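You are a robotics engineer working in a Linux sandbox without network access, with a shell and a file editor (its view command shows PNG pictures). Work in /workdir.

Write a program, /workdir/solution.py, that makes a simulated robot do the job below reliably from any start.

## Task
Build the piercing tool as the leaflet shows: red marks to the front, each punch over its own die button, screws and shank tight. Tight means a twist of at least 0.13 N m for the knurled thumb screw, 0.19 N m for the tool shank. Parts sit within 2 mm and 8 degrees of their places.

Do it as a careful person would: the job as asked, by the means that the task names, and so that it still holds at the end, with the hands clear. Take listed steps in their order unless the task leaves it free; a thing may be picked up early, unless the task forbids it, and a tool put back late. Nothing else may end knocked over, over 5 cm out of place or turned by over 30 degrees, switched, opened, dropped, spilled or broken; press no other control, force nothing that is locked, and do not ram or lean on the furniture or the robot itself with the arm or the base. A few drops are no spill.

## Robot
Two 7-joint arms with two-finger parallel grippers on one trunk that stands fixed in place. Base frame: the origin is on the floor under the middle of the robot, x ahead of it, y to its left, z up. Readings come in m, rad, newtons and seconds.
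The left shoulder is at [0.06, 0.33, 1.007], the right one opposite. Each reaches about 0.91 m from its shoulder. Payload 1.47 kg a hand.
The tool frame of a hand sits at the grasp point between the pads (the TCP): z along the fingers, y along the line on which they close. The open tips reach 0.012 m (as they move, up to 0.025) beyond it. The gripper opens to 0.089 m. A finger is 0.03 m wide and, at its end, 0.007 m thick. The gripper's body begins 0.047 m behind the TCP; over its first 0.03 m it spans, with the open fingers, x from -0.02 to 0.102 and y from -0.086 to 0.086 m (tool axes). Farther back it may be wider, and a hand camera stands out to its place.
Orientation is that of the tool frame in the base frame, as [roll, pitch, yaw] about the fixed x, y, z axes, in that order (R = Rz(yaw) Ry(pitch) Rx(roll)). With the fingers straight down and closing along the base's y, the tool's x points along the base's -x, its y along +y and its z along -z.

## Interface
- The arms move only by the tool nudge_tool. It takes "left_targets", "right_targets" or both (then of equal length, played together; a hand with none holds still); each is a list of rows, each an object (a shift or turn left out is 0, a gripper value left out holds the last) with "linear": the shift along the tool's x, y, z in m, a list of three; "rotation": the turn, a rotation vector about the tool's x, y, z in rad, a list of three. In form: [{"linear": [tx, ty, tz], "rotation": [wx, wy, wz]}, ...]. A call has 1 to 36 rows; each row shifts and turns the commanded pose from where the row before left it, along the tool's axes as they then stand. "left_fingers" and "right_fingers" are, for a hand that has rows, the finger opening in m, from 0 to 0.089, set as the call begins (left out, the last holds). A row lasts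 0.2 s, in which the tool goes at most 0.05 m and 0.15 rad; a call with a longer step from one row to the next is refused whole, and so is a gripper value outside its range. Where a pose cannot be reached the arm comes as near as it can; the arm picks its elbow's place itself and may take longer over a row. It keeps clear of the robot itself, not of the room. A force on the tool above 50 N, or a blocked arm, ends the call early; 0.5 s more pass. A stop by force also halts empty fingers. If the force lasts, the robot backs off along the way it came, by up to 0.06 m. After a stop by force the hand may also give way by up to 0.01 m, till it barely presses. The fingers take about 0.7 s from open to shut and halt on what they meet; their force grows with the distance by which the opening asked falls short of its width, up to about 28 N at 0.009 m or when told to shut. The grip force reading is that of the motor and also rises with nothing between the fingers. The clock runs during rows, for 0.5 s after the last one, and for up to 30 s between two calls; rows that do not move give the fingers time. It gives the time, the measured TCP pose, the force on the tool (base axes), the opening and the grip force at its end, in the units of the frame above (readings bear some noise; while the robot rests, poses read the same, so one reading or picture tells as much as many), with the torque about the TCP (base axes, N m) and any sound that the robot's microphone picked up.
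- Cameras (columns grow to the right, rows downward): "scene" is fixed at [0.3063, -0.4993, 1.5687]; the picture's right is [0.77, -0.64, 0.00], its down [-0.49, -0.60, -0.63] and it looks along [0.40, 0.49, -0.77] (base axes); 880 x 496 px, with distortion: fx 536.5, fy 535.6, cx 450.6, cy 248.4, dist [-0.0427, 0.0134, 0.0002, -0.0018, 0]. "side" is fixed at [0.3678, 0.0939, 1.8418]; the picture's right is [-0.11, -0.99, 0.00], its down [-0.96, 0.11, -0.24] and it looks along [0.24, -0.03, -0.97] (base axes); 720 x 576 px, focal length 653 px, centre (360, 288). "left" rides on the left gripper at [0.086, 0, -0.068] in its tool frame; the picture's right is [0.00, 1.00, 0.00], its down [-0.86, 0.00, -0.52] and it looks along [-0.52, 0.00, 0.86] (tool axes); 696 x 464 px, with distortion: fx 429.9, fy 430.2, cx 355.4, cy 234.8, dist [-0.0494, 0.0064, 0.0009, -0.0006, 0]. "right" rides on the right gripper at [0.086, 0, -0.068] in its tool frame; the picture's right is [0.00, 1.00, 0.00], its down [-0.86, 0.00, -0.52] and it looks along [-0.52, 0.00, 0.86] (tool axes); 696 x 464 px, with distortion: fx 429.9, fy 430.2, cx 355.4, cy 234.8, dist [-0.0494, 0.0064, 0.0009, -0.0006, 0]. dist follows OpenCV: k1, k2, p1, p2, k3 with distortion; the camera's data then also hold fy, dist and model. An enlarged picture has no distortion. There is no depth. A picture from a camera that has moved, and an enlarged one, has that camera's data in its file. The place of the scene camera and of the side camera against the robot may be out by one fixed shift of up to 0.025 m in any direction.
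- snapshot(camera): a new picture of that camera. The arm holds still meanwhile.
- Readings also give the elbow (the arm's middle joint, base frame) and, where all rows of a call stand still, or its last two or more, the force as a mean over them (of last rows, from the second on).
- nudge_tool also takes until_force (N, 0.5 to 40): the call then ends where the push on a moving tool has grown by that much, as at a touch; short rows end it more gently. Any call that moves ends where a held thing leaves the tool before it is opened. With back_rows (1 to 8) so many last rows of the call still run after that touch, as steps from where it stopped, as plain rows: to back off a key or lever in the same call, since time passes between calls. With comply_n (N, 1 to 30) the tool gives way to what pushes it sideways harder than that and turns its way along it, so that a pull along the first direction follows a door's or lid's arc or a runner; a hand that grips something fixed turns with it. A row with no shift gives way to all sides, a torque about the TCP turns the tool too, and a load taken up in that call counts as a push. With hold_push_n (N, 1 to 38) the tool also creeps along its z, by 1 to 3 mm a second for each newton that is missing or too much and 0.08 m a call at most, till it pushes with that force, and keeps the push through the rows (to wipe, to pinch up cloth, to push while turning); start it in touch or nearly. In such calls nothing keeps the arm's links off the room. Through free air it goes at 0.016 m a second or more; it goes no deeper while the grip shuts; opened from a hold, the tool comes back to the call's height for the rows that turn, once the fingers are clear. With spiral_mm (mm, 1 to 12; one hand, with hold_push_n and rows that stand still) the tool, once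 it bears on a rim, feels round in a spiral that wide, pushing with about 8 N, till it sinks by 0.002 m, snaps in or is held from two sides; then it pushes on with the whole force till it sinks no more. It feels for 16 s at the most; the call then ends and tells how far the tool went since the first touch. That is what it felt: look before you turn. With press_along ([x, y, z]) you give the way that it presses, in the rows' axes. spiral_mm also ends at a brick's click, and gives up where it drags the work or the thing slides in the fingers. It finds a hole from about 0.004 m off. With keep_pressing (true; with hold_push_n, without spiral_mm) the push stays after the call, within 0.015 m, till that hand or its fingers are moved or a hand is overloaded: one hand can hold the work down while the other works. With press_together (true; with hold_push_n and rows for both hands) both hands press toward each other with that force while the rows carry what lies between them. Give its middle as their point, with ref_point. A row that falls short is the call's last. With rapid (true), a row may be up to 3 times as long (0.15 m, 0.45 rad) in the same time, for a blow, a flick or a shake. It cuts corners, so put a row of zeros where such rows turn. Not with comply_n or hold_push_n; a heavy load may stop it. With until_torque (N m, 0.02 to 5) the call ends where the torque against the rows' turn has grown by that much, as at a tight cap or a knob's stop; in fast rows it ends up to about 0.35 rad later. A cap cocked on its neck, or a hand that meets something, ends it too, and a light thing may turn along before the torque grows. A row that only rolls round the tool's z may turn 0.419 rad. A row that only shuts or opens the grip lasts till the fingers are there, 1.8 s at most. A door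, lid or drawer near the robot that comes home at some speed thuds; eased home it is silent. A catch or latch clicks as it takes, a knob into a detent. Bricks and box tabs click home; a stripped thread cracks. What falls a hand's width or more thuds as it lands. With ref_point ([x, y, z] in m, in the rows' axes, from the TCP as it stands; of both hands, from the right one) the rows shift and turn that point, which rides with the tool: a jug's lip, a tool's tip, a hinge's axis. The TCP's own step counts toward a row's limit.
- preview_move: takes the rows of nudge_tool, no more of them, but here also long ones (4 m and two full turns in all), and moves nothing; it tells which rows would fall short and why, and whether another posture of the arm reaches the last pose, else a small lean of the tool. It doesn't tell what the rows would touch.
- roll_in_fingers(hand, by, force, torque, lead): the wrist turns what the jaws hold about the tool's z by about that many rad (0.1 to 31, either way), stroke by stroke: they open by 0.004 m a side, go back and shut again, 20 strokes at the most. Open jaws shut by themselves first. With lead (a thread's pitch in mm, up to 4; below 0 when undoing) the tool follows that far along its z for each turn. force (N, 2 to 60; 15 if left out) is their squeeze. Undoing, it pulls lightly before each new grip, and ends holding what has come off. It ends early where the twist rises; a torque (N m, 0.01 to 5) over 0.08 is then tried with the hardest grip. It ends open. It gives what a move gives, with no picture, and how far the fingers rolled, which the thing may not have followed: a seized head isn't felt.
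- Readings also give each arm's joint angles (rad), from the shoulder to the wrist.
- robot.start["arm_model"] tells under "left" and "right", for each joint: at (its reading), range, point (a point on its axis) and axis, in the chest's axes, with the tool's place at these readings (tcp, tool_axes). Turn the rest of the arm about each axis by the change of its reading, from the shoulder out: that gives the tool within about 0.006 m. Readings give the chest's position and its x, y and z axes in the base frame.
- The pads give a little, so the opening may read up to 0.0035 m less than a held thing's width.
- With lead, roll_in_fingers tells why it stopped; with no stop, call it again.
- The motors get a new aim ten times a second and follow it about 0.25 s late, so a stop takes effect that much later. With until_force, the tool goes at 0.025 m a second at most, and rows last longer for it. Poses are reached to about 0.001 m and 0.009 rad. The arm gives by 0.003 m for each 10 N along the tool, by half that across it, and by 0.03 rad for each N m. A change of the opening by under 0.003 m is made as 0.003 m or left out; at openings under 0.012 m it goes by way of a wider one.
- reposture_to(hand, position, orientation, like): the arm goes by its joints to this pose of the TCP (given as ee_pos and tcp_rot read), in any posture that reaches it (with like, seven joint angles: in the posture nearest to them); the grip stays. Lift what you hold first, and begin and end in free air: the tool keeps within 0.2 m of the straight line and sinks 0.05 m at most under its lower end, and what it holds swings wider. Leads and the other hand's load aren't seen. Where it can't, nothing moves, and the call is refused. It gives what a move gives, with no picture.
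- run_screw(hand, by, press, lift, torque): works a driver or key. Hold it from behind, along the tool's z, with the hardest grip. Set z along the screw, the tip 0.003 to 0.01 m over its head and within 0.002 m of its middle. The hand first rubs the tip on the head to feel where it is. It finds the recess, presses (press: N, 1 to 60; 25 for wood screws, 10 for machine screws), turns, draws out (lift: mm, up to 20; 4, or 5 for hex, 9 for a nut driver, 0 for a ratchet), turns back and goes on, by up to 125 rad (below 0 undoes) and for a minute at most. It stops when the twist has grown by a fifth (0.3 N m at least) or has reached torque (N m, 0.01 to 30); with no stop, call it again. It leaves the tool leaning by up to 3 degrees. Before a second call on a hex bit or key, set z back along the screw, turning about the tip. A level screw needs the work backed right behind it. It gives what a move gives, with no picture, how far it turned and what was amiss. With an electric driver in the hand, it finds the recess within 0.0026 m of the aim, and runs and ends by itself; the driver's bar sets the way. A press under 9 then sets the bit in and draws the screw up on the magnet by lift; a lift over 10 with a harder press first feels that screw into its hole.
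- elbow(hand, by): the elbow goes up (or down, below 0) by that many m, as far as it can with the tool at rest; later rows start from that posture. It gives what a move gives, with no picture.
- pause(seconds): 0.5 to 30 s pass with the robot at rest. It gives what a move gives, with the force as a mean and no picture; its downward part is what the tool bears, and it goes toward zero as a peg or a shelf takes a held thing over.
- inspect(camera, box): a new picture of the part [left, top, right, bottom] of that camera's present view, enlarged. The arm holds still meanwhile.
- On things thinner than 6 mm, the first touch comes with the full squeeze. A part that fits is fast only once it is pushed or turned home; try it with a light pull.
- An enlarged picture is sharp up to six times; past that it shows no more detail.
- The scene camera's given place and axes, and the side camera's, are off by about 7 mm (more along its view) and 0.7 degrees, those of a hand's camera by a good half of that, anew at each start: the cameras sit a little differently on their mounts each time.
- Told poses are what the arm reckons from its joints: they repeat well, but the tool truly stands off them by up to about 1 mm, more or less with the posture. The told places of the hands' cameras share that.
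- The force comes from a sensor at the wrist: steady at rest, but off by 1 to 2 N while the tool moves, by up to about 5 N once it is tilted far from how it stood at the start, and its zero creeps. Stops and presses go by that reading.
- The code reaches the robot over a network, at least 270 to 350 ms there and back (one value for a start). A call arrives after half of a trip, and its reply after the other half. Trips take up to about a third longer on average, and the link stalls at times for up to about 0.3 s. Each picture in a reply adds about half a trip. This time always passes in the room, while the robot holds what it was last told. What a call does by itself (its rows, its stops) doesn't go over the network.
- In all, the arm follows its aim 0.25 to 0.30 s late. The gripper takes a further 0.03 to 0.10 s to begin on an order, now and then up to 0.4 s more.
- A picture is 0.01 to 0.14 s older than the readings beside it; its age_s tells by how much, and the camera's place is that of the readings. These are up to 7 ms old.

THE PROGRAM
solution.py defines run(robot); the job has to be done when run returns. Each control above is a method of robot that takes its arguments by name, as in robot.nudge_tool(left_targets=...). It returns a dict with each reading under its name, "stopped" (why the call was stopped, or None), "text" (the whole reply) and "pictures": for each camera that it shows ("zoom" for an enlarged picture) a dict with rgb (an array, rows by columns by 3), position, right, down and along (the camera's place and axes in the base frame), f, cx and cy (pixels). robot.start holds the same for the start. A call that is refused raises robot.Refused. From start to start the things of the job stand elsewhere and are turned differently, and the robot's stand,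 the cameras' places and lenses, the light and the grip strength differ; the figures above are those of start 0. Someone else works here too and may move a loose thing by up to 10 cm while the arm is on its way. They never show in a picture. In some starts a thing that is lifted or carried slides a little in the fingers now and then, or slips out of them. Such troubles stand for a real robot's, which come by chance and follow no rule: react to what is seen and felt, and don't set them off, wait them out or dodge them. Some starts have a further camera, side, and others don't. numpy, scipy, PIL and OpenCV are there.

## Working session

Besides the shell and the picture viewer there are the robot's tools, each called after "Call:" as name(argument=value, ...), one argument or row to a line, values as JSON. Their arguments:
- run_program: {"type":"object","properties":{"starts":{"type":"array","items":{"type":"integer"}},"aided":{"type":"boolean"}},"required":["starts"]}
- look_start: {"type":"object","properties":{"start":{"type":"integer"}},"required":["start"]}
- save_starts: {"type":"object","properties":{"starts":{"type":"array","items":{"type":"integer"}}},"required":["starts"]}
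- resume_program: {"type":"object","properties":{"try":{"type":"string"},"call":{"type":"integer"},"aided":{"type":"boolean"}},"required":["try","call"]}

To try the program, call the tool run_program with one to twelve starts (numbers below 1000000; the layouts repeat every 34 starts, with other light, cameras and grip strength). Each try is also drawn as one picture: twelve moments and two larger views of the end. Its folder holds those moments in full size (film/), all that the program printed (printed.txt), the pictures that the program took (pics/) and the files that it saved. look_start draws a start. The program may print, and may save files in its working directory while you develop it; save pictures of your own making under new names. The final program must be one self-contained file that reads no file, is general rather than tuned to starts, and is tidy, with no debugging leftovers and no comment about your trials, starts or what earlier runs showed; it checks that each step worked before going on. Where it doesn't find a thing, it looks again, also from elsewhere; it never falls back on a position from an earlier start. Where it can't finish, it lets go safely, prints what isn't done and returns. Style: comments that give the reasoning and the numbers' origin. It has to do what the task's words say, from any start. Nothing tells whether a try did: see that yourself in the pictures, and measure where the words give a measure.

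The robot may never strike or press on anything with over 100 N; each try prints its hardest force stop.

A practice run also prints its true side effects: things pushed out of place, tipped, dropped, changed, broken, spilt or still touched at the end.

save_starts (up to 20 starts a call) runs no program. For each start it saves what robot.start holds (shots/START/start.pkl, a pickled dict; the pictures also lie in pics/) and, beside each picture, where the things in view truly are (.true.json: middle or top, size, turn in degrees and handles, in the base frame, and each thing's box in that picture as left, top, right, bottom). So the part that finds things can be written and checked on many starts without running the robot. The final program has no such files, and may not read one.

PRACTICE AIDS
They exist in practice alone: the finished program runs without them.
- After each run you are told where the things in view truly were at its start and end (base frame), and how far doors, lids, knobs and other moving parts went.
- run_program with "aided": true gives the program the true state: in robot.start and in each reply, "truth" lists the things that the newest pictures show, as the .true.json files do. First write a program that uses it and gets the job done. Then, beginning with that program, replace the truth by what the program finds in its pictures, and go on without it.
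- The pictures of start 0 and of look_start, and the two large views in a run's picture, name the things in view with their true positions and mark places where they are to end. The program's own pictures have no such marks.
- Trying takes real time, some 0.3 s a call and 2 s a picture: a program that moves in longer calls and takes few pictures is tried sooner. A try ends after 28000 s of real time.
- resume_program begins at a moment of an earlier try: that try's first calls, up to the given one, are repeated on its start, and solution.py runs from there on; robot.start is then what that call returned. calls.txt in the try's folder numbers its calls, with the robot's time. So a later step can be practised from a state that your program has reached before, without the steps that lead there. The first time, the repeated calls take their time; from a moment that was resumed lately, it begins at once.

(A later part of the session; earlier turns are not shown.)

```bash
cd /workdir && cat src/g_plans.py
```

```text
# ---------------------------------------------------------------- planning
# On each side, the fingers come down past a part with this much room, and let go by that much.
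ROOM, RELEASE = 4 * MM, 2.5 * MM
# The cost of a hand that clears its surroundings sideways by no more than so many mm.
TIGHTNESS = {7: 0, 4: 0.5, 2: 2, 1: 6}
# A part is set down on the way if that saves more than this.
DETOUR = 6
# How far a part may slide down in the fingers and still be held.
SLIDE = 20 * MM
# The turn that finishes a threaded part; no stroke is shorter.
LAST_STROKE = 45 * DEG
# For pushing: the shut hand, its fingertips, and the axes that it may have.
SHUT_HAND = hand_points(0)
FINGERTIPS = np.vstack([solid.surface(3 * MM) for solid in finger_solids(0)[:6]])
POKING = leaning(AZIMUTHS[::3, None], np.array([-35, -20, 0, 20, 35, 45, 53]) * DEG).reshape(-1, 3, 3)
# For getting at a fallen part: any axes, with the line on which the fingers close aslant if need be.
ATTITUDES = np.array([turn(heading * DEG * EZ) @ turn(slant * DEG * EX) @ leaning(0., lean * DEG)
                      for heading in range(0, 360, 12) for slant in (0, -11, 11, -22, 22)
                      for lean in (-30, -15, 0, 10, 20, 30, 40, 50, 58)])

# tool: the hand's pose in the part's frame. drop: how far above the place the hand has to stop.
Carry = namedtuple('Carry', 'cost arm tool width place drop')
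# The same, by a grip that is only good for laying the part down again.
Fetch = namedtuple('Fetch', Carry._fields)
# way: the hand's motion in the room, step by step. end: where that should leave the part.
Push = namedtuple('Push', 'cost arm tool gap way end')
# The same, with the fingertips bearing down on the part.
Drag = namedtuple('Drag', Push._fields)
Stroke = namedtuple('Stroke', 'cost arm tool width angle')


def cheapest(plans):
    return min((plan for plan in plans if np.isfinite(plan.cost)), key=lambda plan: plan.cost, default=None)


def strain(arm, tools, rise=0.1):
    """The cost of tool poses for an arm's last joint, for its reach there and that much higher, and for the fence."""
    spare = np.minimum(arm.spare_reach(tools), arm.spare_reach(shifted(tools, EZ * rise)))
    twist, room = np.abs(arm.twist(tools)), arm.fence_room(tools)
    cost = (np.maximum(35 * MM - np.array([spare, room]), 0) ** 2).sum(0) / (14 * MM) ** 2 + (twist / (100 * DEG)) ** 4
    # What has been tried in vain is better done another way.
    for tried in arm.tried:
        cost = cost + 5 * ((np.linalg.norm(tools[..., :2, 3] - tried[:2, 3], axis=-1) < 15 * MM)
                           & (np.abs(tools[..., :3, :3] - tried[:3, :3]).max((-2, -1)) < 0.3))
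    return np.where((spare > 4 * MM) & (room > 0) & (twist < 158 * DEG) & (tools[..., 2, 2] < -0.4), cost, np.inf)


def rising(tools):
    """The way up, for each unit of height, that keeps the pads in their own planes and so clear of what they span."""
    across = tools[..., :3, 1]
    return (EZ - across[..., 2:] * across) / (1 - across[..., 2:] ** 2)


def crowding(relief, tools, points, allowed=0.0):
    """The cost of tool poses for want of room, and how far they must stay above their places."""
    costs, rises = np.full(len(tools), np.inf), np.zeros(len(tools))
    # A few of the points are enough to rule out most poses.
    left = np.flatnonzero(relief.rise(tools, points[::11], 1) <= allowed)
    for clearance, tightness in TIGHTNESS.items():
        rise = np.maximum(relief.rise(tools[left], points, clearance) + 0.9 * MM, 0)
        cost = np.where(rise <= allowed, tightness + rise / (6 * MM), np.inf)
        better = cost < costs[left]
        costs[left[better]], rises[left[better]] = cost[better], rise[better]
        left = left[costs[left] > tightness]
    return costs, rises


class Planner:
    """Ways to move one part, with all else as it stands.

    Costs come as arrays by arm, azimuth and grip. held: the grip that a hand has on it now.
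    choice: the grips to choose from, in place of the part's own.
    """

    def __init__(self, arms, scene, part, held=None, choice=None):
        self.arms, self.scene, self.part, self.relief = arms, scene, part, scene.relief(part)
        self.held, self.upright = held, tilt_of(part.frame) < 30 * DEG
        tools, widths, costs = zip(*choice or part.grips + part.side_grips * (not self.upright) + [held] * bool(held))
        self.tools = pose(axes=turn(np.outer(AZIMUTHS, EZ)))[:, None] @ np.array(tools)
        self.widths, self.costs = np.array(widths), np.transpose(costs)
        # Turning a part that fits several ways round is stepping through the azimuths. A punch
        # or a plate is kept the way round that it came, as long as that is known.
        price = 4 if (part.is_punch or part.is_plate) and not part.fallen else 0.2
        self.steps = {step: price * (step > 0) for step in range(0, ROUND, ROUND // part.turns)}

    def holding(self, frame, room=ROOM, drop=0.0, rise=None, every=1):
        """For the part at that pose: the costs of every so many grips, and how far it must stay above."""
        tools, suited = frame @ self.tools, np.isfinite(self.costs) & (np.arange(len(self.widths)) % every == 0)
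        costs, rises = np.full((2,) + suited.shape, np.inf), np.zeros(suited.shape)
        # Unless told otherwise, it has to be lifted over the pillars.
        rise = rise or self.scene.base.frame[2, 3] + (PILLAR_HEIGHT + 12) * MM + SLIDE - frame[2, 3]
        costs[:, suited] = [strain(arm, tools[suited], rise) for arm in self.arms]
        for width in np.unique(self.widths[np.isfinite(costs).any((0, 1))]):
            chosen = np.isfinite(costs).any(0) & (self.widths == width)
            crowded, rises[chosen] = crowding(self.relief, tools[chosen], hand_points(width, width + 2 * room), drop)
            costs[:, chosen] += crowded
        return costs, rises

    def any_turn(self, putting):
        return np.min([np.roll(putting, -step, 1) + price for step, price in self.steps.items()], 0)

    def carry(self, taking, place, putting, rises):
        """The best single grip, given the costs at both ends."""
        plans = []
        for step, price in self.steps.items():
            total = self.costs + taking + np.roll(putting, -step, 1) + price
            arm, row, column = np.unravel_index(total.argmin(), total.shape)
            turned = place._replace(frame=place.frame @ at_mm(yaw=AZIMUTHS[step]))
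            plans.append(Carry(total.min(), self.arms[arm], self.tools[row, column], self.widths[column],
                               turned, rises[(row + step) % ROUND, column]))
        return min(plans, key=lambda plan: plan.cost)

    def next_move(self, distrust):
        """The plan for the part's next move. distrust: the cost of seating it by the grip that it is held by."""
        seat = self.scene.seat_of(self.part)
        seating, rises = self.holding(seat.frame, RELEASE, seat.drop)
        # A punch is best let go with its tip in the stripper, which it enters by 7 mm; else it may hit the rim.
        seating += 3 * (rises > 6.5 * MM) * self.part.is_punch
        if self.held:
            taking = np.full(seating.shape, np.inf)
            taking[[bool(arm.load) for arm in self.arms], 0, -1] = 0
            seating[..., -1] += distrust
        else:
            taking = self.holding(self.part.frame)[0]
        plans = [self.carry(taking, seat, seating + (0 if self.is_read(self.part.frame) else np.inf), rises)]
        # No detour can do better than the cheapest grips at both ends.
        if plans[0].cost < min((self.costs + seating).min() + taking.min(), seating.min() + 3) + DETOUR:
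            return plans[0]
        places = list(self.resting_places())
        stops = [self.holding(place.frame, ROOM, place.drop) for place in places]
        # What is still to come after each stop, by way of two more stops at the most.
        rest = [DETOUR + np.where(rises > 0, np.inf, self.costs + costs + self.any_turn(seating)).min()
                if self.is_read(place.frame) else np.inf for place, (costs, rises) in zip(places, stops)]
        for _ in range(2):
            onward = np.min([self.any_turn(costs) + cost for (costs, _), cost in zip(stops, rest)], 0)
            rest = [min(cost, DETOUR + np.where(rises > 0, np.inf, self.costs + costs + onward).min())
                    for (costs, rises), cost in zip(stops, rest)]
        plans += [self.carry(taking, place, costs + min(cost, 100 if self.held else np.inf), rises)
                  for place, (costs, rises), cost in zip(places, stops, rest)]
        # A plate is pushed first, and a small part fetched into the open, if it is hard to take where it is.
        at_once = 2 * (self.costs + taking).min() if cheapest(plans) else np.inf
        if not self.held and at_once > 2.5 * DETOUR:
            plans = ([push for push in self.first_pushes() if push.cost < at_once] or plans if self.part.is_plate
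                     else plans + list(self.fetches(places, np.array(rest))))
        if self.held and cheapest(plans) is None:
            plans = list(self.last_resorts(taking))
        if cheapest(plans) is None:
            raise Trouble('no hand can get at it')
        return cheapest(plans)

    def is_read(self, frame):
        """Only a button's top shows well how it is turned, so it is stood up and looked at before it is put in."""
        return not self.part.shape.lines or tilt_of(frame) < 30 * DEG

    def resting_places(self):
        """Places to leave the part for a new grip: upright, and if need be on its side or as it lies."""
        part, postures = self.part, []
        # The pads may reach below a button that is turned over, and below a plate in a grip
        # that was not chosen for the table. Being squat, these bear a short drop.
        drop = 7 * MM * bool(part.shape.lines and not self.upright) + 12 * MM * bool(part.is_plate and self.held)
        if part.stands:
            yield from self.free_spots(pose(), np.arange(0, 360 / part.turns, 15 if part.is_plate else 30), drop)
        else:
            yield self.scene.tray_place(part)
        if not part.is_plate:
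            postures = [] if self.upright else [part.grounded(part.frame[:3, :3])]
            if abs(part.frame[2, 2]) > 0.3 and (postures or self.held):
                postures += [part.posture(part.lies, roll) for roll in (90, 270)[:1 + bool(part.shape.lines)]]
        for posture in postures:
            yield from self.free_spots(posture, range(0, 360, 30), (10 if self.held else 4) * MM + drop)

    def last_resorts(self, taking):
        """Ways to set a held part on the table aslant, so that it topples: best from low down, away from the edge."""
        for lean in (-30, 0, 25, 50):
            posture = self.part.grounded(leaning(0., lean * DEG) @ self.held.tool[:3, :3].T)
            for place in self.free_spots(posture, range(0, 360, 30), 20 * MM):
                costs, rises = self.holding(place.frame, ROOM, place.drop)
                fall = carry(posture, self.part.shape.middle)[2] / (3 * MM) + 5 * (place.frame[0, 2] < 0)
                yield self.carry(taking, place, costs + fall, rises)

    def free_spots(self, posture, yaws, drop):
        """Free, level places near the robot, on the table or for a plate on rails: a few for each yaw."""
        scene, part = self.scene, self.part
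        supports = [scene.rack, scene.things['stand']] * part.is_plate
        support = Relief([solid for thing in supports for solid in thing.solids], scene.table)
        others = scene.relief(part, *supports)
        points = np.unique(carry(posture, part.shape.skin) * [1, 1, 0], axis=0)
        # A part that can roll is left well inside the table's edge.
        front, left = scene.base.frame[:2, 3] + [(10 if part.is_plate else 65) * MM - FRONT_EDGE, FENCE - 30 * MM]
        spots = np.array(list(product(np.arange(front, front + 0.2, 0.01), np.arange(left - 0.9, left, 0.01), [0])))
        for yaw in np.multiply(yaws, DEG):
            places = pose(spots, turn(yaw * EZ))
            corners = spots[:, None] + carry(at_mm(yaw=yaw) @ posture, part.shape.hull)
            places = places[(corners[..., 0].min(1) > front) & (corners[..., 1].max(1) < left)]
            places = places[others.rise(places, points, 12 if part.is_plate else 35) < scene.table + MM]
            # It lies firmly if each of its outer quarters is borne at the same height.
            places[:, 2, 3] = support.rise(places, points, 4)
            for signs in product((-1, 1), repeat=2):
                quarter = (points[:, :2] * signs > 0.3 * points[:, :2].max(0)).all(1)
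                places = places[support.rise(places, points[quarter], 0) > -MM] if part.is_plate else places
            # The nearest ones for the left arm, for both, and for the right.
            for y in (0.35, 0.2, 0.05, -0.25):
                if len(places):
                    place = places[np.linalg.norm(places[:, :2, 3] - [0.2, y], axis=1).argmin()]
                    places = places[np.linalg.norm(places[:, :3, 3] - place[:3, 3], axis=1) > 0.05]
                    yield Place(place @ posture, None, 0.0, drop)

    def pinches(self):
        """The best few ways to get hold of a small part at all: anywhere along it, askew or by its ends."""
        part, axis = self.part, self.part.frame[:3, 2]
        skin = carry(part.frame, np.vstack([solid.surface(4 * MM) for solid in part.shape.solids]))
        axes = ATTITUDES[np.isfinite([strain(arm, pose(part.middle, ATTITUDES)) for arm in self.arms]).any(0)]
        ups = rising(axes)
        # The part as each hand has it, at the end of its way down and before.
        passing = np.hstack([(skin - part.middle - height * ups[:, None]) @ axes for height in (0, 7 * MM, 16 * MM)])
        # Askew, the pads have to turn it before they hold it.
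        skew = np.arcsin(np.abs(axes[:, :, 1] @ axis))
        awkward = 3 * np.sin(2 * skew) ** 2 + skew + 6 * axes[:, 2, 1] ** 2 + 0.5 * (axes[:, 2, 0] < 0)
        found = []
        # A point of its axis is to lie within the pads, by a margin from their ends and from their sides.
        for along, margin, aside in product(np.array([-4, 0, 4] if part.shape.lines else [-19, -10, 0, 10, 19]) * MM,
                                            np.array([1.7, 2.6, 4, 6.5]) * MM, (-1, -0.5, 0, 0.5, 1)):
            point = along * axis @ axes
            x, z = point[:, 0] - aside * (15 * MM - margin), point[:, 2] + margin
            within = (np.abs(passing[..., 0] - x[:, None]) < 18 * MM) & (passing[..., 2] < z[:, None] + 3 * MM)
            low, high = (pick(passing[..., 1], axis=1, where=within, initial=limit)
                         for pick, limit in ((np.min, 1), (np.max, -1)))
            widths = np.clip(np.ceil((high - low) / (2 * MM) - 1.2) * 2 * MM, 6 * MM, 0.1)
            places = np.stack([x, (low + high) / 2, z - tip_reach(widths)], 1)
            off_balance = abs(along - (skin.mean(0) - part.middle) @ axis)
            found.append((pose(part.middle + (axes @ places[..., None])[..., 0], axes), widths,
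                          awkward + 8 * MM / margin + (off_balance / (18 * MM)) ** 2))
        tools, widths, costs = map(np.concatenate, zip(*found))
        costs = costs + np.array([strain(arm, tools) for arm in self.arms]) + np.where(widths < 0.075, 0, np.inf)
        for width in np.unique(widths[np.isfinite(costs).any(0)]):
            # The fingers reach farther as they close on a part that turns between them.
            points = hand_points(width + 2 * ROOM, width, min(width, 2 * part.shape.solids[0].half[0]))
            for height in (0, 25 * MM):
                chosen = np.isfinite(costs).any(0) & (widths == width)
                at = shifted(tools[chosen], height * rising(tools[chosen]))
                costs[:, chosen] += crowding(self.relief, at, points)[0] / (1 + 3 * (height > 0))
        best = np.column_stack(np.unravel_index(costs.argsort(None)[:30], costs.shape))
        return [(costs[arm, index], self.arms[arm], inverse(part.frame) @ tools[index], widths[index])
                for arm, index in best if np.isfinite(costs[arm, index])]

    def fetches(self, places, rest):
        """Ways to bring a small part to one of these places, from each of which so much is still to do."""
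        frames = np.array([place.frame for place in places])
        # Such a grip is too unsure to stand it up by; it is laid down as it lies, or else on its side.
        as_it_lies, on_its_side = frames[:, 2, :3] @ self.part.frame[2, :3] > 0.99, abs(frames[:, 2, 2]) < 0.3
        turning = np.select([as_it_lies, on_its_side], [0, 5], np.inf)
        rest = rest + np.where([place.guide is None for place in places], turning, np.inf)
        for cost, arm, tool, width in self.pinches():
            crowded, rises = crowding(self.relief, frames @ tool, hand_points(width + 2 * ROOM), 4 * MM)
            costs = cost + strain(arm, frames @ tool) + crowded + rest
            yield Fetch(costs.min(), arm, tool, width, places[costs.argmin()], rises[costs.argmin()])

    def pokes(self, frame, point, ahead):
        """The few best ways to stand the shut fingertips just outside a plate's side, at that point of its top edge."""
        tips = FINGERTIPS @ np.swapaxes(POKING, 1, 2)
        tools = []
        for height in (self.scene.table + 3 * MM, point[2] - 4.5 * MM):
            rise = height - tips[..., 2].min(1)
            lead = np.where(tips[..., 2] + rise[:, None] < point[2] + 2 * MM, tips @ ahead, -np.inf).argmax(1)
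            place = point - 5 * MM * ahead - tips[np.arange(len(tips)), lead]
            tools.append(pose(np.c_[place[:, :2], rise], POKING))
        tools = np.concatenate(tools)
        # A low, upright finger pushes best.
        costs = (np.array([strain(arm, tools) for arm in self.arms]) + 3 + 2 * tools[:, 2, 2]
                 + 2 * (np.arange(len(tools)) >= len(POKING)) + (tools[:, 2, 0] < 0))
        chosen = np.isfinite(costs).any(0)
        around = Relief([solid.moved(frame) for solid in self.part.shape.solids], 0.0)
        costs[:, chosen] += np.maximum(*[crowding(relief, tools[chosen], SHUT_HAND)[0]
                                         for relief in (self.relief, around)])
        best = np.column_stack(np.unravel_index(costs.argsort(None)[:4], costs.shape))
        return [(costs[arm, tool], self.arms[arm], tools[tool]) for arm, tool in best if np.isfinite(costs[arm, tool])]

    def pushes(self, frame):
        """Ways to slide a plate from that pose, with the shut fingertips against one of its sides.

        Friction under it resists turning as if it acted at about 0.7 of the way to the
        corners. So a push at a point of the plate moves it along an arc.
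        """
        body, table = self.part.shape.solids[0], self.scene.table
        points, floor = body.surface(6 * MM), on_floor(frame, table)
        sunk = max(self.relief.rise(frame, points, 0), 0)
        limits = self.scene.base.frame[:2, 3] + [-0.17, FENCE - 60 * MM]
        for heading, share in product(np.arange(4) * 90 * DEG, (-0.75, -0.4, 0, 0.4, 0.75)):
            ahead, aside = turn(heading * EZ)[:, :2].T
            contact = (share * aside - ahead + 2 * EZ) * body.half
            pokes = self.pokes(frame, carry(frame, contact), floor[:3, :3] @ ahead)
            for force in [ahead + slant * aside for slant in (-0.25, 0, 0.25) if pokes]:
                spin = np.cross(contact, force)[2] / (0.7 * np.hypot(*body.half[:2])) ** 2
                scale = 10 * MM / np.linalg.norm(force + spin * np.cross(EZ, contact))
                step, frames = floor @ pose(scale * force, turn(scale * spin * EZ)) @ inverse(floor), [frame]
                while len(frames) < 14 and abs(len(frames) * scale * spin) < 70 * DEG:
                    moved = step @ frames[-1]
                    # A leaning plate rides up on what it leans on; any higher step stops it.
                    rise = self.relief.rise(moved, points, 1) - sunk
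                    if rise > 4.5 * MM or moved[0, 3] < limits[0] or moved[1, 3] > max(limits[1], frame[1, 3]):
                        break
                    frames.append(shifted(moved, EZ * max(rise, 0)))
                way = np.array([carry(moved, contact) - carry(frame, contact) for moved in frames]) * [1, 1, 0]
                way[1:] += 5 * MM * floor[:3, :3] @ ahead
                costs = []
                for cost, arm, tool in pokes:
                    hands = pose(tool[:3, 3] + way, tool[:3, :3])
                    costs.append(cost + np.maximum.accumulate(
                        strain(arm, hands) + crowding(self.relief, hands, SHUT_HAND)[0]))
                for count in range(2, len(frames), 2):
                    cost, (_, arm, tool) = min(zip(np.array(costs)[:, count], pokes), key=lambda pair: pair[0])
                    # Pushed off what it leans on, it falls flat.
                    flat = on_floor(frames[count], table)
                    end = flat if self.relief.rise(flat, points, 0) < MM else frames[count]
                    # Riding up on the rack may drag that along.
                    cost = DETOUR + cost / 2 + 0.2 * count + (frames[count] - frame)[2, 3] / (2 * MM)
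                    if np.isfinite(cost):
                        yield Push(cost, arm, inverse(frame) @ tool, 0, pose(way[1:count + 1]), end)

    def presses(self, frame):
        """Ways to stand both fingertips on a plate's top, as far apart as it allows: tools, gaps and costs by arm."""
        body = self.part.shape.solids[0]
        azimuths, leans, x, y = np.array([*product(AZIMUTHS, np.array([20, 35, 45, 53]) * DEG,
                                                   (-0.55, 0, 0.55), (-0.5, 0, 0.5))]).T
        axes, points = leaning(azimuths, leans), np.c_[x, y, x * 0 + 1] * body.half
        # The tips' outer edges stay 5 mm inside the outline.
        spread = ((body.half - np.abs(points) - 5 * MM) / (np.abs(axes[:, :, 1]) + 1e-9))[:, :2].min(1)
        gaps = np.minimum(np.floor((2 * spread - 12 * MM) / (15 * MM)) * 15 * MM, OPEN)
        corners = np.c_[x * 0 - 15.5 * MM, x * 0, tip_reach(gaps) + 1.5 * MM]
        tools = frame @ body.frame @ pose(points - (axes @ corners[..., None])[..., 0], axes)
        costs = np.array([strain(arm, tools) for arm in self.arms]) + np.where(gaps > 0, 0, np.inf)
        stud = Relief([solid.moved(frame) for solid in self.part.shape.solids[1:]], 0.0)
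        for gap in np.unique(gaps[np.isfinite(costs).any(0)]):
            chosen = np.isfinite(costs).any(0) & (gaps == gap)
            costs[:, chosen] += np.maximum(*[crowding(relief, tools[chosen], hand_points(gap))[0]
                                             for relief in (self.relief, stud)])
        chosen = np.isfinite(costs).any(0)
        return tools[chosen], gaps[chosen], costs[:, chosen]

    def drags(self, frame):
        """Ways to draw a plate over the table under the fingertips; unlike a push, that can also bring it nearer.

        The table holds it back at its corners. The tips have half as much hold again,
        but turn it by a shorter lever.
        """
        body, (tools, gaps, pressing) = self.part.shape.solids[0], self.presses(frame)
        points, radius = body.surface(6 * MM) + 3 * MM * EZ, np.hypot(*body.half[:2])
        front, left = self.scene.base.frame[:2, 3] + [-0.17, FENCE - 30 * MM]
        left = max(left, carry(frame, points)[:, 1].max() + MM)
        steps, motions = np.arange(1, 13)[:, None], [(0 * EX, -5 * DEG), (0 * EX, 5 * DEG)]
        motions += product(turn(np.outer(AZIMUTHS[::3], EZ)) @ EX * 10 * MM, np.array([0, -2, 2, -5, 5]) * DEG)
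        for shift, spin in motions * bool(len(tools)):
            ways = pose(frame[:3, 3] + steps * shift, turn(steps * spin * EZ)) @ pose(-frame[:3, 3])
            frames = ways @ frame
            inside = (frames[:, 0, 3] > front) & ((frames[:, 1, :3] @ points.T).max(1) + frames[:, 1, 3] < left)
            sliding = np.maximum.accumulate(crowding(self.relief, frames, points)[0] + np.where(inside, 0, np.inf))
            grip = (np.hypot(np.linalg.norm(shift), spin * radius ** 2 / (gaps / 2 + 3 * MM))
                    / np.hypot(np.linalg.norm(shift), spin * radius))
            hands = ways[:, None] @ tools
            costs = np.maximum.accumulate([[strain(arm, row, 30 * MM) for arm in self.arms] for row in hands])
            costs = np.maximum(costs, pressing) + np.where(grip < 1.5, 4 * grip, np.inf)
            for count in np.flatnonzero(np.isfinite(sliding + costs.min((1, 2))) & (steps[:, 0] % 2 == 0)):
                arm, best = np.unravel_index(costs[count].argmin(), pressing.shape)
                passing = crowding(self.relief, hands[:count + 1, best], hand_points(gaps[best]))[0].max()
                cost = DETOUR + (costs[count].min() + passing) / 2 + sliding[count] + 0.1 * count
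                if np.isfinite(cost):
                    yield Drag(cost, self.arms[arm], inverse(frame) @ tools[best], gaps[best], ways[:count + 1],
                               frames[count])

    def slides(self, frame):
        """A plate that lies flat on the table is dragged if that can be done, and any other is pushed."""
        flat = carry(frame, self.part.shape.solids[0].surface(np.inf))[:, 2].max() < self.scene.table + 17 * MM
        return flat and list(self.drags(frame)) or self.pushes(frame)

    def first_pushes(self):
        """Pushes that leave the plate where it can be taken, at once or after two more at the most."""
        grips = self.tools[np.isfinite(self.costs)][::5]

        def promise(chain):
            tools = chain[2] @ grips
            return chain[0] - 100 * max(np.minimum(arm.spare_reach(tools), arm.fence_room(tools)).max()
                                        for arm in self.arms)
        # A chain is its cost, its first push and the pose that it ends at; of those that end alike, one is kept.
        chains, seen = [(0, None, self.part.frame)], set()
        for _ in range(3):
            longer = sorted(((cost + push.cost, first or push, push.end) for cost, first, frame in chains
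                             for push in self.slides(frame)), key=lambda chain: -chain[0])
            cells = {tuple(np.rint([*chain[2][:2, 3] / (15 * MM), yaw_of(chain[2]) / (10 * DEG)])): chain
                     for chain in longer}
            chains = [chain for cell, chain in cells.items() if cell not in seen]
            seen.update(cells)
            plans = [first._replace(cost=DETOUR + cost + 2 * (self.costs + self.holding(frame, every=5)[0]).min())
                     for cost, first, frame in chains]
            if cheapest(plans):
                break
            chains = sorted(chains, key=promise)[:20]
        return plans

    def touch(self):
        """The arm, and its pose in the part's frame, that stand the shut fingertips' edge on the part's top."""
        axes = leaning(AZIMUTHS[3:16, None], np.arange(20, 55, 5) * DEG)
        tools = pose(2 * self.part.shape.middle * EZ - axes @ [-15.5 * MM, 0, tip_reach(0) + 0.5 * MM], axes)
        poses = shifted(self.part.frame @ tools, EZ * 3 * MM).reshape(-1, 4, 4)
        # A hand that is there already is preferred. It needs room to turn a step either way.
        costs = [strain(arm, poses) + 3 * arm.parked + np.linalg.norm((poses - arm.aim)[:, :3, :3], axis=(1, 2))
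                 for arm in self.arms] + crowding(self.relief, poses, SHUT_HAND)[0]
        costs = ndimage.maximum_filter1d(costs.reshape((2,) + axes.shape[:2]), 3, axis=1)
        arm, row, column = np.unravel_index(costs.argmin(), costs.shape)
        if np.isinf(costs.min()):
            raise Trouble('no hand has room to press it')
        return self.arms[arm], tools[row, column]

    def stroke(self, seat, shortest, longest=np.pi):
        """The best way to turn a part clockwise by an angle between these, right down in its seat."""
        steps = np.flatnonzero(AZIMUTHS < longest + DEG)
        costs = 0.5 * self.costs + self.holding(seat, rise=35 * MM)[0]
        # A stroke is as good as the worst of its poses, and short ones cost time.
        total = np.maximum.accumulate([np.roll(costs, step, 1) for step in steps])[1:]
        total += 12 / AZIMUTHS[steps[1:], None, None, None]
        total[AZIMUTHS[steps[1:]] < shortest - DEG] = np.inf
        step, arm, row, column = np.unravel_index(total.argmin(), total.shape)
        return Stroke(total.min(), self.arms[arm], self.tools[row, column], self.widths[column], AZIMUTHS[step + 1])
```

```bash
cd /workdir && sed -n 1,340p src/h_job.py
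```

```text
# ---------------------------------------------------------------- the job
# Spots on the table (m, ahead and left of the base) from whose pictures each arm maps its side.
MAP_SPOTS = {'left': [(-0.07, 0.35), (0.11, 0.35), (0.13, 0.07), (-0.08, 0.07)],
             'right': [(-0.07, -0.27), (0.11, -0.23), (0, -0.05)]}


def centred(in_hand, shape):
    """A part's pose in the hand once the pads have closed: between them, and upright to their line."""
    up, middle = in_hand[:3, 2], carry(in_hand, shape.middle)
    in_hand = turned_about(in_hand, middle, np.cross(up, unit(up * [1, 0, 1])))
    return shifted(in_hand, -EY * in_hand[1, 3])


def swing(part, stroke, start, end, pace=1.0):
    """Tool poses about a part's axis between two angles, clockwise from the start of a stroke."""
    angles = start + (end - start) * np.r_[eased(abs(end - start) / 0.145 / pace), 1]
    return [part.frame @ at_mm(yaw=-angle) @ stroke.tool for angle in angles]


class Job:
    def __init__(self, robot):
        self.robot, self.scene = robot, Scene()
        self.arms = self.right, self.left = Arm(robot, 'right'), Arm(robot, 'left')
        # arm: the one at work. held: the part that it holds, and in_hand: that part's pose in its tool frame.
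        self.arm, self.held, self.in_hand = self.right, None, None
        # How much has gone wrong with the present part.
        self.troubles = 0
        # Whether any plate has had to be pushed.
        self.pushed = False

    # ---- getting about

    def other(self, arm):
        return self.right if arm is self.left else self.left

    def hand_and_load(self, *gaps, slide=0.0):
        points = [hand_points(*gaps)]
        if self.held:
            points += [carry(self.in_hand, self.held.shape.skin - EZ * share * slide) for share in (0, 1)]
        return np.vstack(points)

    def travel(self, arm, goal, fingers=None):
        """Take a hand, and what it holds, over everything to a safe height above goal."""
        other, parking = self.other(arm), goal is arm.park
        if not other.parked and not parking:
            self.travel(other, other.park)
        # There is room under a load for it to slide down in the fingers.
        points = self.hand_and_load(arm.gap, fingers or arm.gap, slide=SLIDE)
        skyline, self.arm = self.scene.skyline(self.held), arm
        rise = max(0, skyline.rise(goal, points, 12) + 12 * MM)
        goal = shifted(goal, EZ * rise)
        arm.tidy()
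        path = arm.route(goal, skyline, points, rise)
        if path is None:
            # Sort the arm's posture out where there is room to swing, and set out from there.
            note('no route', arm.joints, fs(goal))
            roomy = pose([0.55, 0.22 * arm.side, 1.02], arm.aim[:3, :3])
            if not arm.parked:
                arm.follow(arm.route(roomy, skyline, points) or arm.path_over(roomy, skyline, points))
            with suppress(self.robot.Refused):
                arm.straighten()
            path = arm.route(goal, skyline, points, rise)
            if path is None:
                arm.tried.append(goal)
                raise Trouble(f'the {arm.name} hand has no way to get there')
        arm.parked = False
        # A small error in the aim's turn grows with the way, so a second move may be needed.
        if not arm.follow(path, fingers=fingers) and apart(arm.tool, goal)[0] > (20 if parking else 2) * MM:
            arm.move(goal)
        if arm.stopped or apart(arm.tool, goal)[0] > (20 if parking else 4) * MM:
            raise Trouble(f'the {arm.name} hand did not get where it should ({arm.stopped})')
        arm.parked = parking

    def withdraw(self, arm, clear_of):
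        """Draw an empty hand up along its pads, that far, and on till it is above everything."""
        clear = shifted(arm.aim, rising(arm.tool) * clear_of)
        high = shifted(clear, EZ * max(0, self.scene.skyline().rise(clear, hand_points(OPEN), 12) + 5 * MM))
        arm.follow(arm.path(arm.aim, clear, 0.5) + arm.path(clear, high) + [high])

    def view_from(self, arm, target, distance, swing=0, lean=31):
        """Point an empty hand's camera at target, or as near to it as the fence and the reach allow."""
        target = np.minimum(target, [np.inf, arm.fence - BULGE - 5 * MM, np.inf])
        for lean in range(lean, 80, 3):
            goal = arm.viewpoint(target, distance, swing * DEG, lean * DEG)
            if arm.spare_reach(goal) > 20 * MM:
                break
        self.travel(arm, goal, OPEN)

    # ---- taking stock

    def overlook(self, arm, spot):
        target = np.r_[spot, self.scene.table]
        self.view_from(arm, target, 0.38, -arm.bearing(target) / DEG, 38 if spot[0] > 0.75 else 31)
        return arm.look()

    def survey(self):
        """Map the table with both hand cameras, and find out on the way just how these are mounted."""
        scene, maps, bases = self.scene, [], []
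        for arm in self.arms:
            arm.straighten()
        # The base comes first, for it tells where the table lies.
        if not any(scene.find_base([shift_to_pads(self.overlook(self.right, (0.7, y)))])
                   for y in (0.03, 0.17, -0.11, 0.1, -0.25)):
            raise Trouble('the base was not found')
        for arm in self.arms:
            arm.fence = scene.base.frame[1, 3] + FENCE
            wide = [shift_to_pads(self.overlook(arm, scene.base.frame[:2, 3] + spot)) for spot in MAP_SPOTS[arm.name]]
            close = []
            for x, y, swing, lean in ((60, 0, 35, 31), (0, 25, 0, 55), (-60, 0, -30, 31), (0, -35, 0, 12)):
                target = carry(scene.base.frame, np.array([x * arm.side, y, 0]) * MM)
                self.view_from(arm, target, 0.27, swing * arm.side, lean)
                close.append(arm.look())
            arm.trim(wide + close)
            scene.base.frame = calibrate(close + wide[-1:], scene.base.frame)
            maps.append(wide)
            bases.append(scene.base.frame)
        # Stretched out, the arms disagree about places by some mm; both are made to go by the mean.
        scene.base.frame = changed(bases[0], difference(*bases) / 2)
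        for arm, base, wide in zip(self.arms, bases, maps):
            arm.align((scene.base.frame - base)[:3, 3], wide)
        scene.table, views = scene.base.frame[2, 3] - BASE_HEIGHT * MM, maps[0] + maps[1]
        scene.find_plates(views)
        scene.find_rack(views)
        scene.rack.seat = scene.rack.frame
        scene.find_tray(views)
        scene.find_fixtures(views)

    def map_plates(self):
        """Map the left side anew: a pushed plate may have dragged the rack along, and that other plates."""
        views = [self.overlook(self.left, self.scene.base.frame[:2, 3] + spot) for spot in MAP_SPOTS['left']]
        self.scene.find_plates(views)
        self.scene.find_rack(views)
        note('mapped', ds(self.scene.rack.seat, self.scene.rack.frame), *[fs(part.frame) for part in self.scene.parts if part.is_plate and not part.seated], view=views[1], shape=RACK, frame=self.scene.rack.frame)

    def nearer_arm(self, spot):
        return min(self.arms, key=lambda arm: np.linalg.norm(spot[:2] - arm.shoulder[:2]) - 0.04 * (arm is self.arm))

    def find(self, part):
        """Look for a part: first where it was last known to be, then farther and farther from there."""
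        scene, best = self.scene, Match(0.4, None)
        last = (scene.base if part.frame is None else part).middle[:2]
        spots = scene.base.frame[:2, 3] + (MAP_SPOTS['left'] + MAP_SPOTS['right'] + [(-0.12, 0.42), (-0.12, -0.42)])
        for count, spot in enumerate([last] + sorted(spots, key=lambda spot: np.linalg.norm(spot - last))):
            for suspect in self.scan(part, spot):
                with suppress(Trouble):
                    best = max(best, self.make_sure(part, suspect), key=lambda match: match.score)
                if best.score > 0.65:
                    break
            # The longer the search, the less is asked of a find.
            if best.frame is not None and best.score > 0.55 - 0.02 * count:
                break
        if best.frame is None:
            part.frame = None
            raise Trouble('it was not found')
        frame = best.frame if part.is_plate else scene.settled(part, best.frame)
        if part.is_plate and part.turns == 2 and part.frame is not None and apart(frame, part.frame)[1] > 90 * DEG:
            # It looks the same both ways round, and has more likely turned by the lesser angle.
            frame = frame @ at_mm(yaw=np.pi)
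        note('found', round(best.score, 2), fs(frame))
        part.on_tray = part.on_tray and part.frame is not None and apart(frame, part.frame)[0] < 4 * MM
        part.fallen |= tilt_of(frame) > 30 * DEG
        part.frame = frame

    def scan(self, part, spot):
        """Look down on a spot, and enlarge what may be the part. Returns the two likeliest poses at the most."""
        scene, arm, closer = self.scene, self.nearer_arm(spot), []
        self.view_from(arm, np.r_[spot, scene.table], 0.33)
        view = arm.look()
        note('wide', spot, view=view)
        if part.on_tray:
            scene.find_tray([view])
        for suspect in islice(scene.suspects(view, part), 6):
            zoom = arm.look(carry(suspect, part.shape.hull), 25 * MM)
            closer.append(scene.identify([zoom], part, suspect))
            note('suspect', round(closer[-1][0], 2), fs(closer[-1][1]), view=zoom, shape=part.shape, frame=closer[-1][1], hidden=scene.screens(part))
            if closer[-1].score > 0.78:
                break
        return [frame for score, frame in sorted(closer, key=lambda match: -match.score)[:2] if score > 0.42]

    def make_sure(self, part, suspect):
        """Look at a suspect closely from three places, to tell which way up and round it lies."""
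        middle, views = carry(suspect, part.shape.middle), []
        arm = self.nearer_arm(middle)
        for aside, lean in ((-0.06, 31), (0.06, 31), (0, 55)):
            self.view_from(arm, middle + aside * EY, 0.25 if part.is_plate else 0.2, 0, lean)
            views.append(arm.look(carry(suspect, part.shape.hull), 18 * MM))
        match = self.scene.identify(views, part, suspect)
        if 0.2 < match.score < 0.72 and not part.is_plate:
            match = max(match, self.scene.identify_leaning(views, part, match.frame), key=lambda found: found.score)
        for view in views: note('sure', round(match.score, 2), fs(match.frame), view=view, shape=part.shape, frame=match.frame, hidden=self.scene.screens(part))
        # A button scores about 0.1 more than the shiny pins, and so do the empty seats that look like it.
        return match._replace(score=match.score - 0.12 * bool(part.shape.lines))

    # ---- taking a part

    def rise_over(self, part, tool, gap):
        """How far a hand must rise from that pose to be well clear of the part."""
        top = carry(part.frame, part.shape.hull)[:, 2].max()
        return max(top - carry(tool, hand_points(gap))[:, 2].min(), 0) + 12 * MM

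    def sight(self, part, arm, slack):
        """Measure a part that should be where it was last seen, to within slack."""
        hidden = self.scene.screens(part)
        view = arm.look(carry(part.frame, part.shape.hull), 12 * MM)
        doubt = (3 * MM,) * 3 + (2 * DEG,) * 3 if part.is_plate else (
            3 * MM, 3 * MM, 0.7 * MM, 0.3 * DEG, 0.3 * DEG, 2 * DEG)
        doubt = spread_about(part.frame, part.shape.middle, doubt)
        frame = fit([view], part.shape, part.frame, SEARCH[2:] + (0.2,), doubt, hidden).frame
        score = likeness([view], part.shape, frame, hidden, 0.1)
        note('seen', ds(part.frame, frame), round(score, 2), view=view, shape=part.shape, frame=frame, hidden=hidden)
        # A part in plain view scores 0.7 to 0.9. After a search it is known to be there, however it is lit.
        if score < (0.25 if self.troubles else 0.45) or apart(part.frame, frame)[0] > slack:
            raise Trouble('it is not where it was')
        part.frame = frame

    def reach_for(self, part, arm, tool, gap):
        """Bring the open hand to that pose in the part's frame, with two looks on the way down."""
        self.travel(arm, part.frame @ tool, OPEN)
        self.sight(part, arm, 8 * MM)
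        goal = part.frame @ tool
        rise = rising(goal) * self.rise_over(part, goal, gap)
        arm.set_fingers(gap)
        arm.move(shifted(goal, rise), 0.6)
        self.sight(part, arm, 5 * MM)
        goal = part.frame @ tool
        near = shifted(goal, 0.8 * rise)
        if arm.follow([near] + arm.path(near, goal) + [goal], until_force=8) and apart(arm.tool, goal)[0] > 3 * MM:
            raise Trouble('something is in the way of the fingers')
        note('down', ds(goal, arm.tool), arm.force, arm.stopped and arm.stopped[:20])

    def grasp(self, part, plan):
        """Close the fingers on a part. Returns its pose in the tool's frame."""
        arm, askew = plan.arm, isinstance(plan, Fetch)
        # What lies is taken with the tips right down on the ground, which the plan clears by about 1 mm.
        sink = part.frame[2, :3] * 1.2 * MM * (tilt_of(part.frame) > 30 * DEG)
        arm.tried.append(part.frame @ plan.tool)
        self.reach_for(part, arm, shifted(plan.tool, -sink), plan.width + 2 * ROOM)
        in_hand = inverse(arm.tool) @ part.frame
        arm.set_fingers(0)
        note('shut', arm.force, arm.gap)
        if not (3 * MM < arm.gap < plan.width + 6 * MM if askew else abs(arm.gap - plan.width) < 2.5 * MM):
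            part.ghosts += [part.middle] * (arm.gap < 3 * MM)
            raise Trouble('the fingers did not close on it as they should')
        return in_hand if askew else centred(in_hand, part.shape)

    def take(self, part, plan):
        self.in_hand = self.grasp(part, plan)
        plan.arm.load, self.held, part.on_tray = plan.arm.gap, part, False
        if plan.arm.lift(25 * MM, until_force=25):
            raise Trouble('it is caught on something')

    def let_go(self, arm, frame, gap):
        """Open the fingers to that gap, leaving the part at frame, and draw the hand up."""
        part = self.held
        arm.load, self.held, part.frame = None, None, frame
        # Openings under 12 mm would go by way of a wider one.
        arm.set_fingers(max(gap, 13 * MM))
        self.withdraw(arm, self.rise_over(part, arm.tool, gap))

    def measure_held(self, arm, view):
        """Find the held part in a picture. It may have slid down between the pads, or swung about them."""
        part, hidden = self.held, self.scene.screens(self.held)
        was = view.tool @ self.in_hand
        pinch = carry(view.tool, EZ * (tip_reach(arm.gap) - 4 * MM))
        doubt = spread_in(self.in_hand, (1 * MM, 0.5 * MM, 1 * MM, 0.3 * DEG, 2 * DEG, 0.5 * DEG))

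        def merit(found):
            """A change has to show plainly, all the more if it is not straight down."""
            shift = carry(found.frame, part.shape.middle) - carry(was, part.shape.middle)
            has_moved = np.linalg.norm(shift) > 1.7 * MM or apart(was, found.frame)[1] > 3 * DEG
            return found.support - 0.07 * has_moved - min(40 * np.hypot(*shift[:2]), 0.1)
        starts = [(slide, 0, SEARCH[4:]) for slide in np.arange(0, SLIDE + 3 * MM, 3 * MM)]
        starts += product((0, 6 * MM, 12 * MM), np.array([0, -7, 7, -15, 15]) * DEG, [SEARCH[1:]])
        starts = [(shifted(turned_about(was, pinch, swing * view.tool[:3, 1]), -EZ * slide), blurs)
                  for slide, swing, blurs in starts]
        if part.is_plate and arm.gap < 15 * MM:
            # Held by its stud, the punch holder may also roll between the pads.
            doubt[5, 5] += (2 * DEG) ** 2
            starts += [(was @ at_mm(yaw=yaw * DEG), SEARCH[1:]) for yaw in (-4, 4, -8, 8, -13, 13)]
        fits = [fit([view], part.shape, start, blurs + (0.2,), doubt, hidden) for start, blurs in starts]
        found = max(fits, key=merit)
        note('held', ds(was, found.frame), round(found.support, 2), view=view, shape=part.shape, frame=found.frame, hidden=hidden)
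        if found.support < 0.3:
            raise Trouble('it cannot be made out between the fingers')
        part.frame, self.in_hand = found.frame, inverse(view.tool) @ found.frame

    # ---- moving it to a better place

    def set_down(self, part, plan):
        arm, place = plan.arm, plan.place.frame
        self.travel(arm, place @ inverse(self.in_hand))
        if not isinstance(plan, Fetch):
            with suppress(Trouble):
                self.measure_held(arm, arm.look(carry(arm.tool @ self.in_hand, part.shape.hull), 25 * MM))
        goal = place @ inverse(self.in_hand)
        arm.move(shifted(goal, EZ * 30 * MM), 0.6)
        end = plan.drop if plan.drop > 0.5 * MM else -5 * MM
        heights = [*np.arange(26 * MM, max(end, 8 * MM), -4 * MM), *np.arange(8 * MM, end, -MM), end, end]
        arm.follow([shifted(goal, EZ * height) for height in heights], until_force=10)
        rest = arm.tool @ self.in_hand
        note('set down', ds(place, rest), arm.force, arm.stopped and arm.stopped[:20])
        self.let_go(arm, shifted(rest, EZ * (place[2, 3] - rest[2, 3])), plan.width + 2 * ROOM)
        if rest[2, 3] > place[2, 3] + plan.drop + 4 * MM:
            raise Trouble('it came to rest on something')
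        if part.fallen or tilt_of(place) > DEG:
            self.find(part)

    def push(self, part, plan):
        arm = plan.arm
        self.reach_for(part, arm, plan.tool, plan.gap)
        start, path = arm.aim, list(plan.way @ arm.aim)
        part.frame, self.pushed = plan.end, True
        if isinstance(plan, Drag):
            # The rows that stand still let the force build up; 15 N is three times the heaviest plate's weight.
            arm.follow([start] * 5 + path + path[-1:] * 2, hold_push_n=15, press_along=(-start[2, :3]).tolist())
            note('dragged', arm.force, arm.stopped, ds(path[-1], arm.tool), fs(plan.end))
            # The robot may take the plate for a load that it loses, and stop this move.
            arm.lift(15 * MM)
        else:
            arm.follow(path + path[-1:], until_force=25)
            note('pushed', arm.force, arm.stopped, fs(plan.end))
            # Back off before rising, so that the tips do not lift its edge.
            arm.move(shifted(arm.aim, 3 * MM * unit((path[-2] - path[-1])[:3, 3])), until_force=10)
        self.withdraw(arm, 30 * MM)
        self.map_plates()
        self.find(part)

    def put_rack_back(self):
        """Slide the empty rack back by one of its rails, if it is more than halfway to being out of place."""
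        rack = self.scene.rack
        for self.troubles in range(1, 5):
            self.map_plates()
            if np.all(apart(rack.frame, rack.seat) < (25 * MM, 15 * DEG)):
                return
            with suppress(Trouble, self.robot.Refused):
                planner = Planner(self.arms, self.scene, rack)
                plan = planner.carry(planner.holding(rack.frame)[0], Place(rack.seat, None, 0, 0),
                                     *planner.holding(rack.seat))
```

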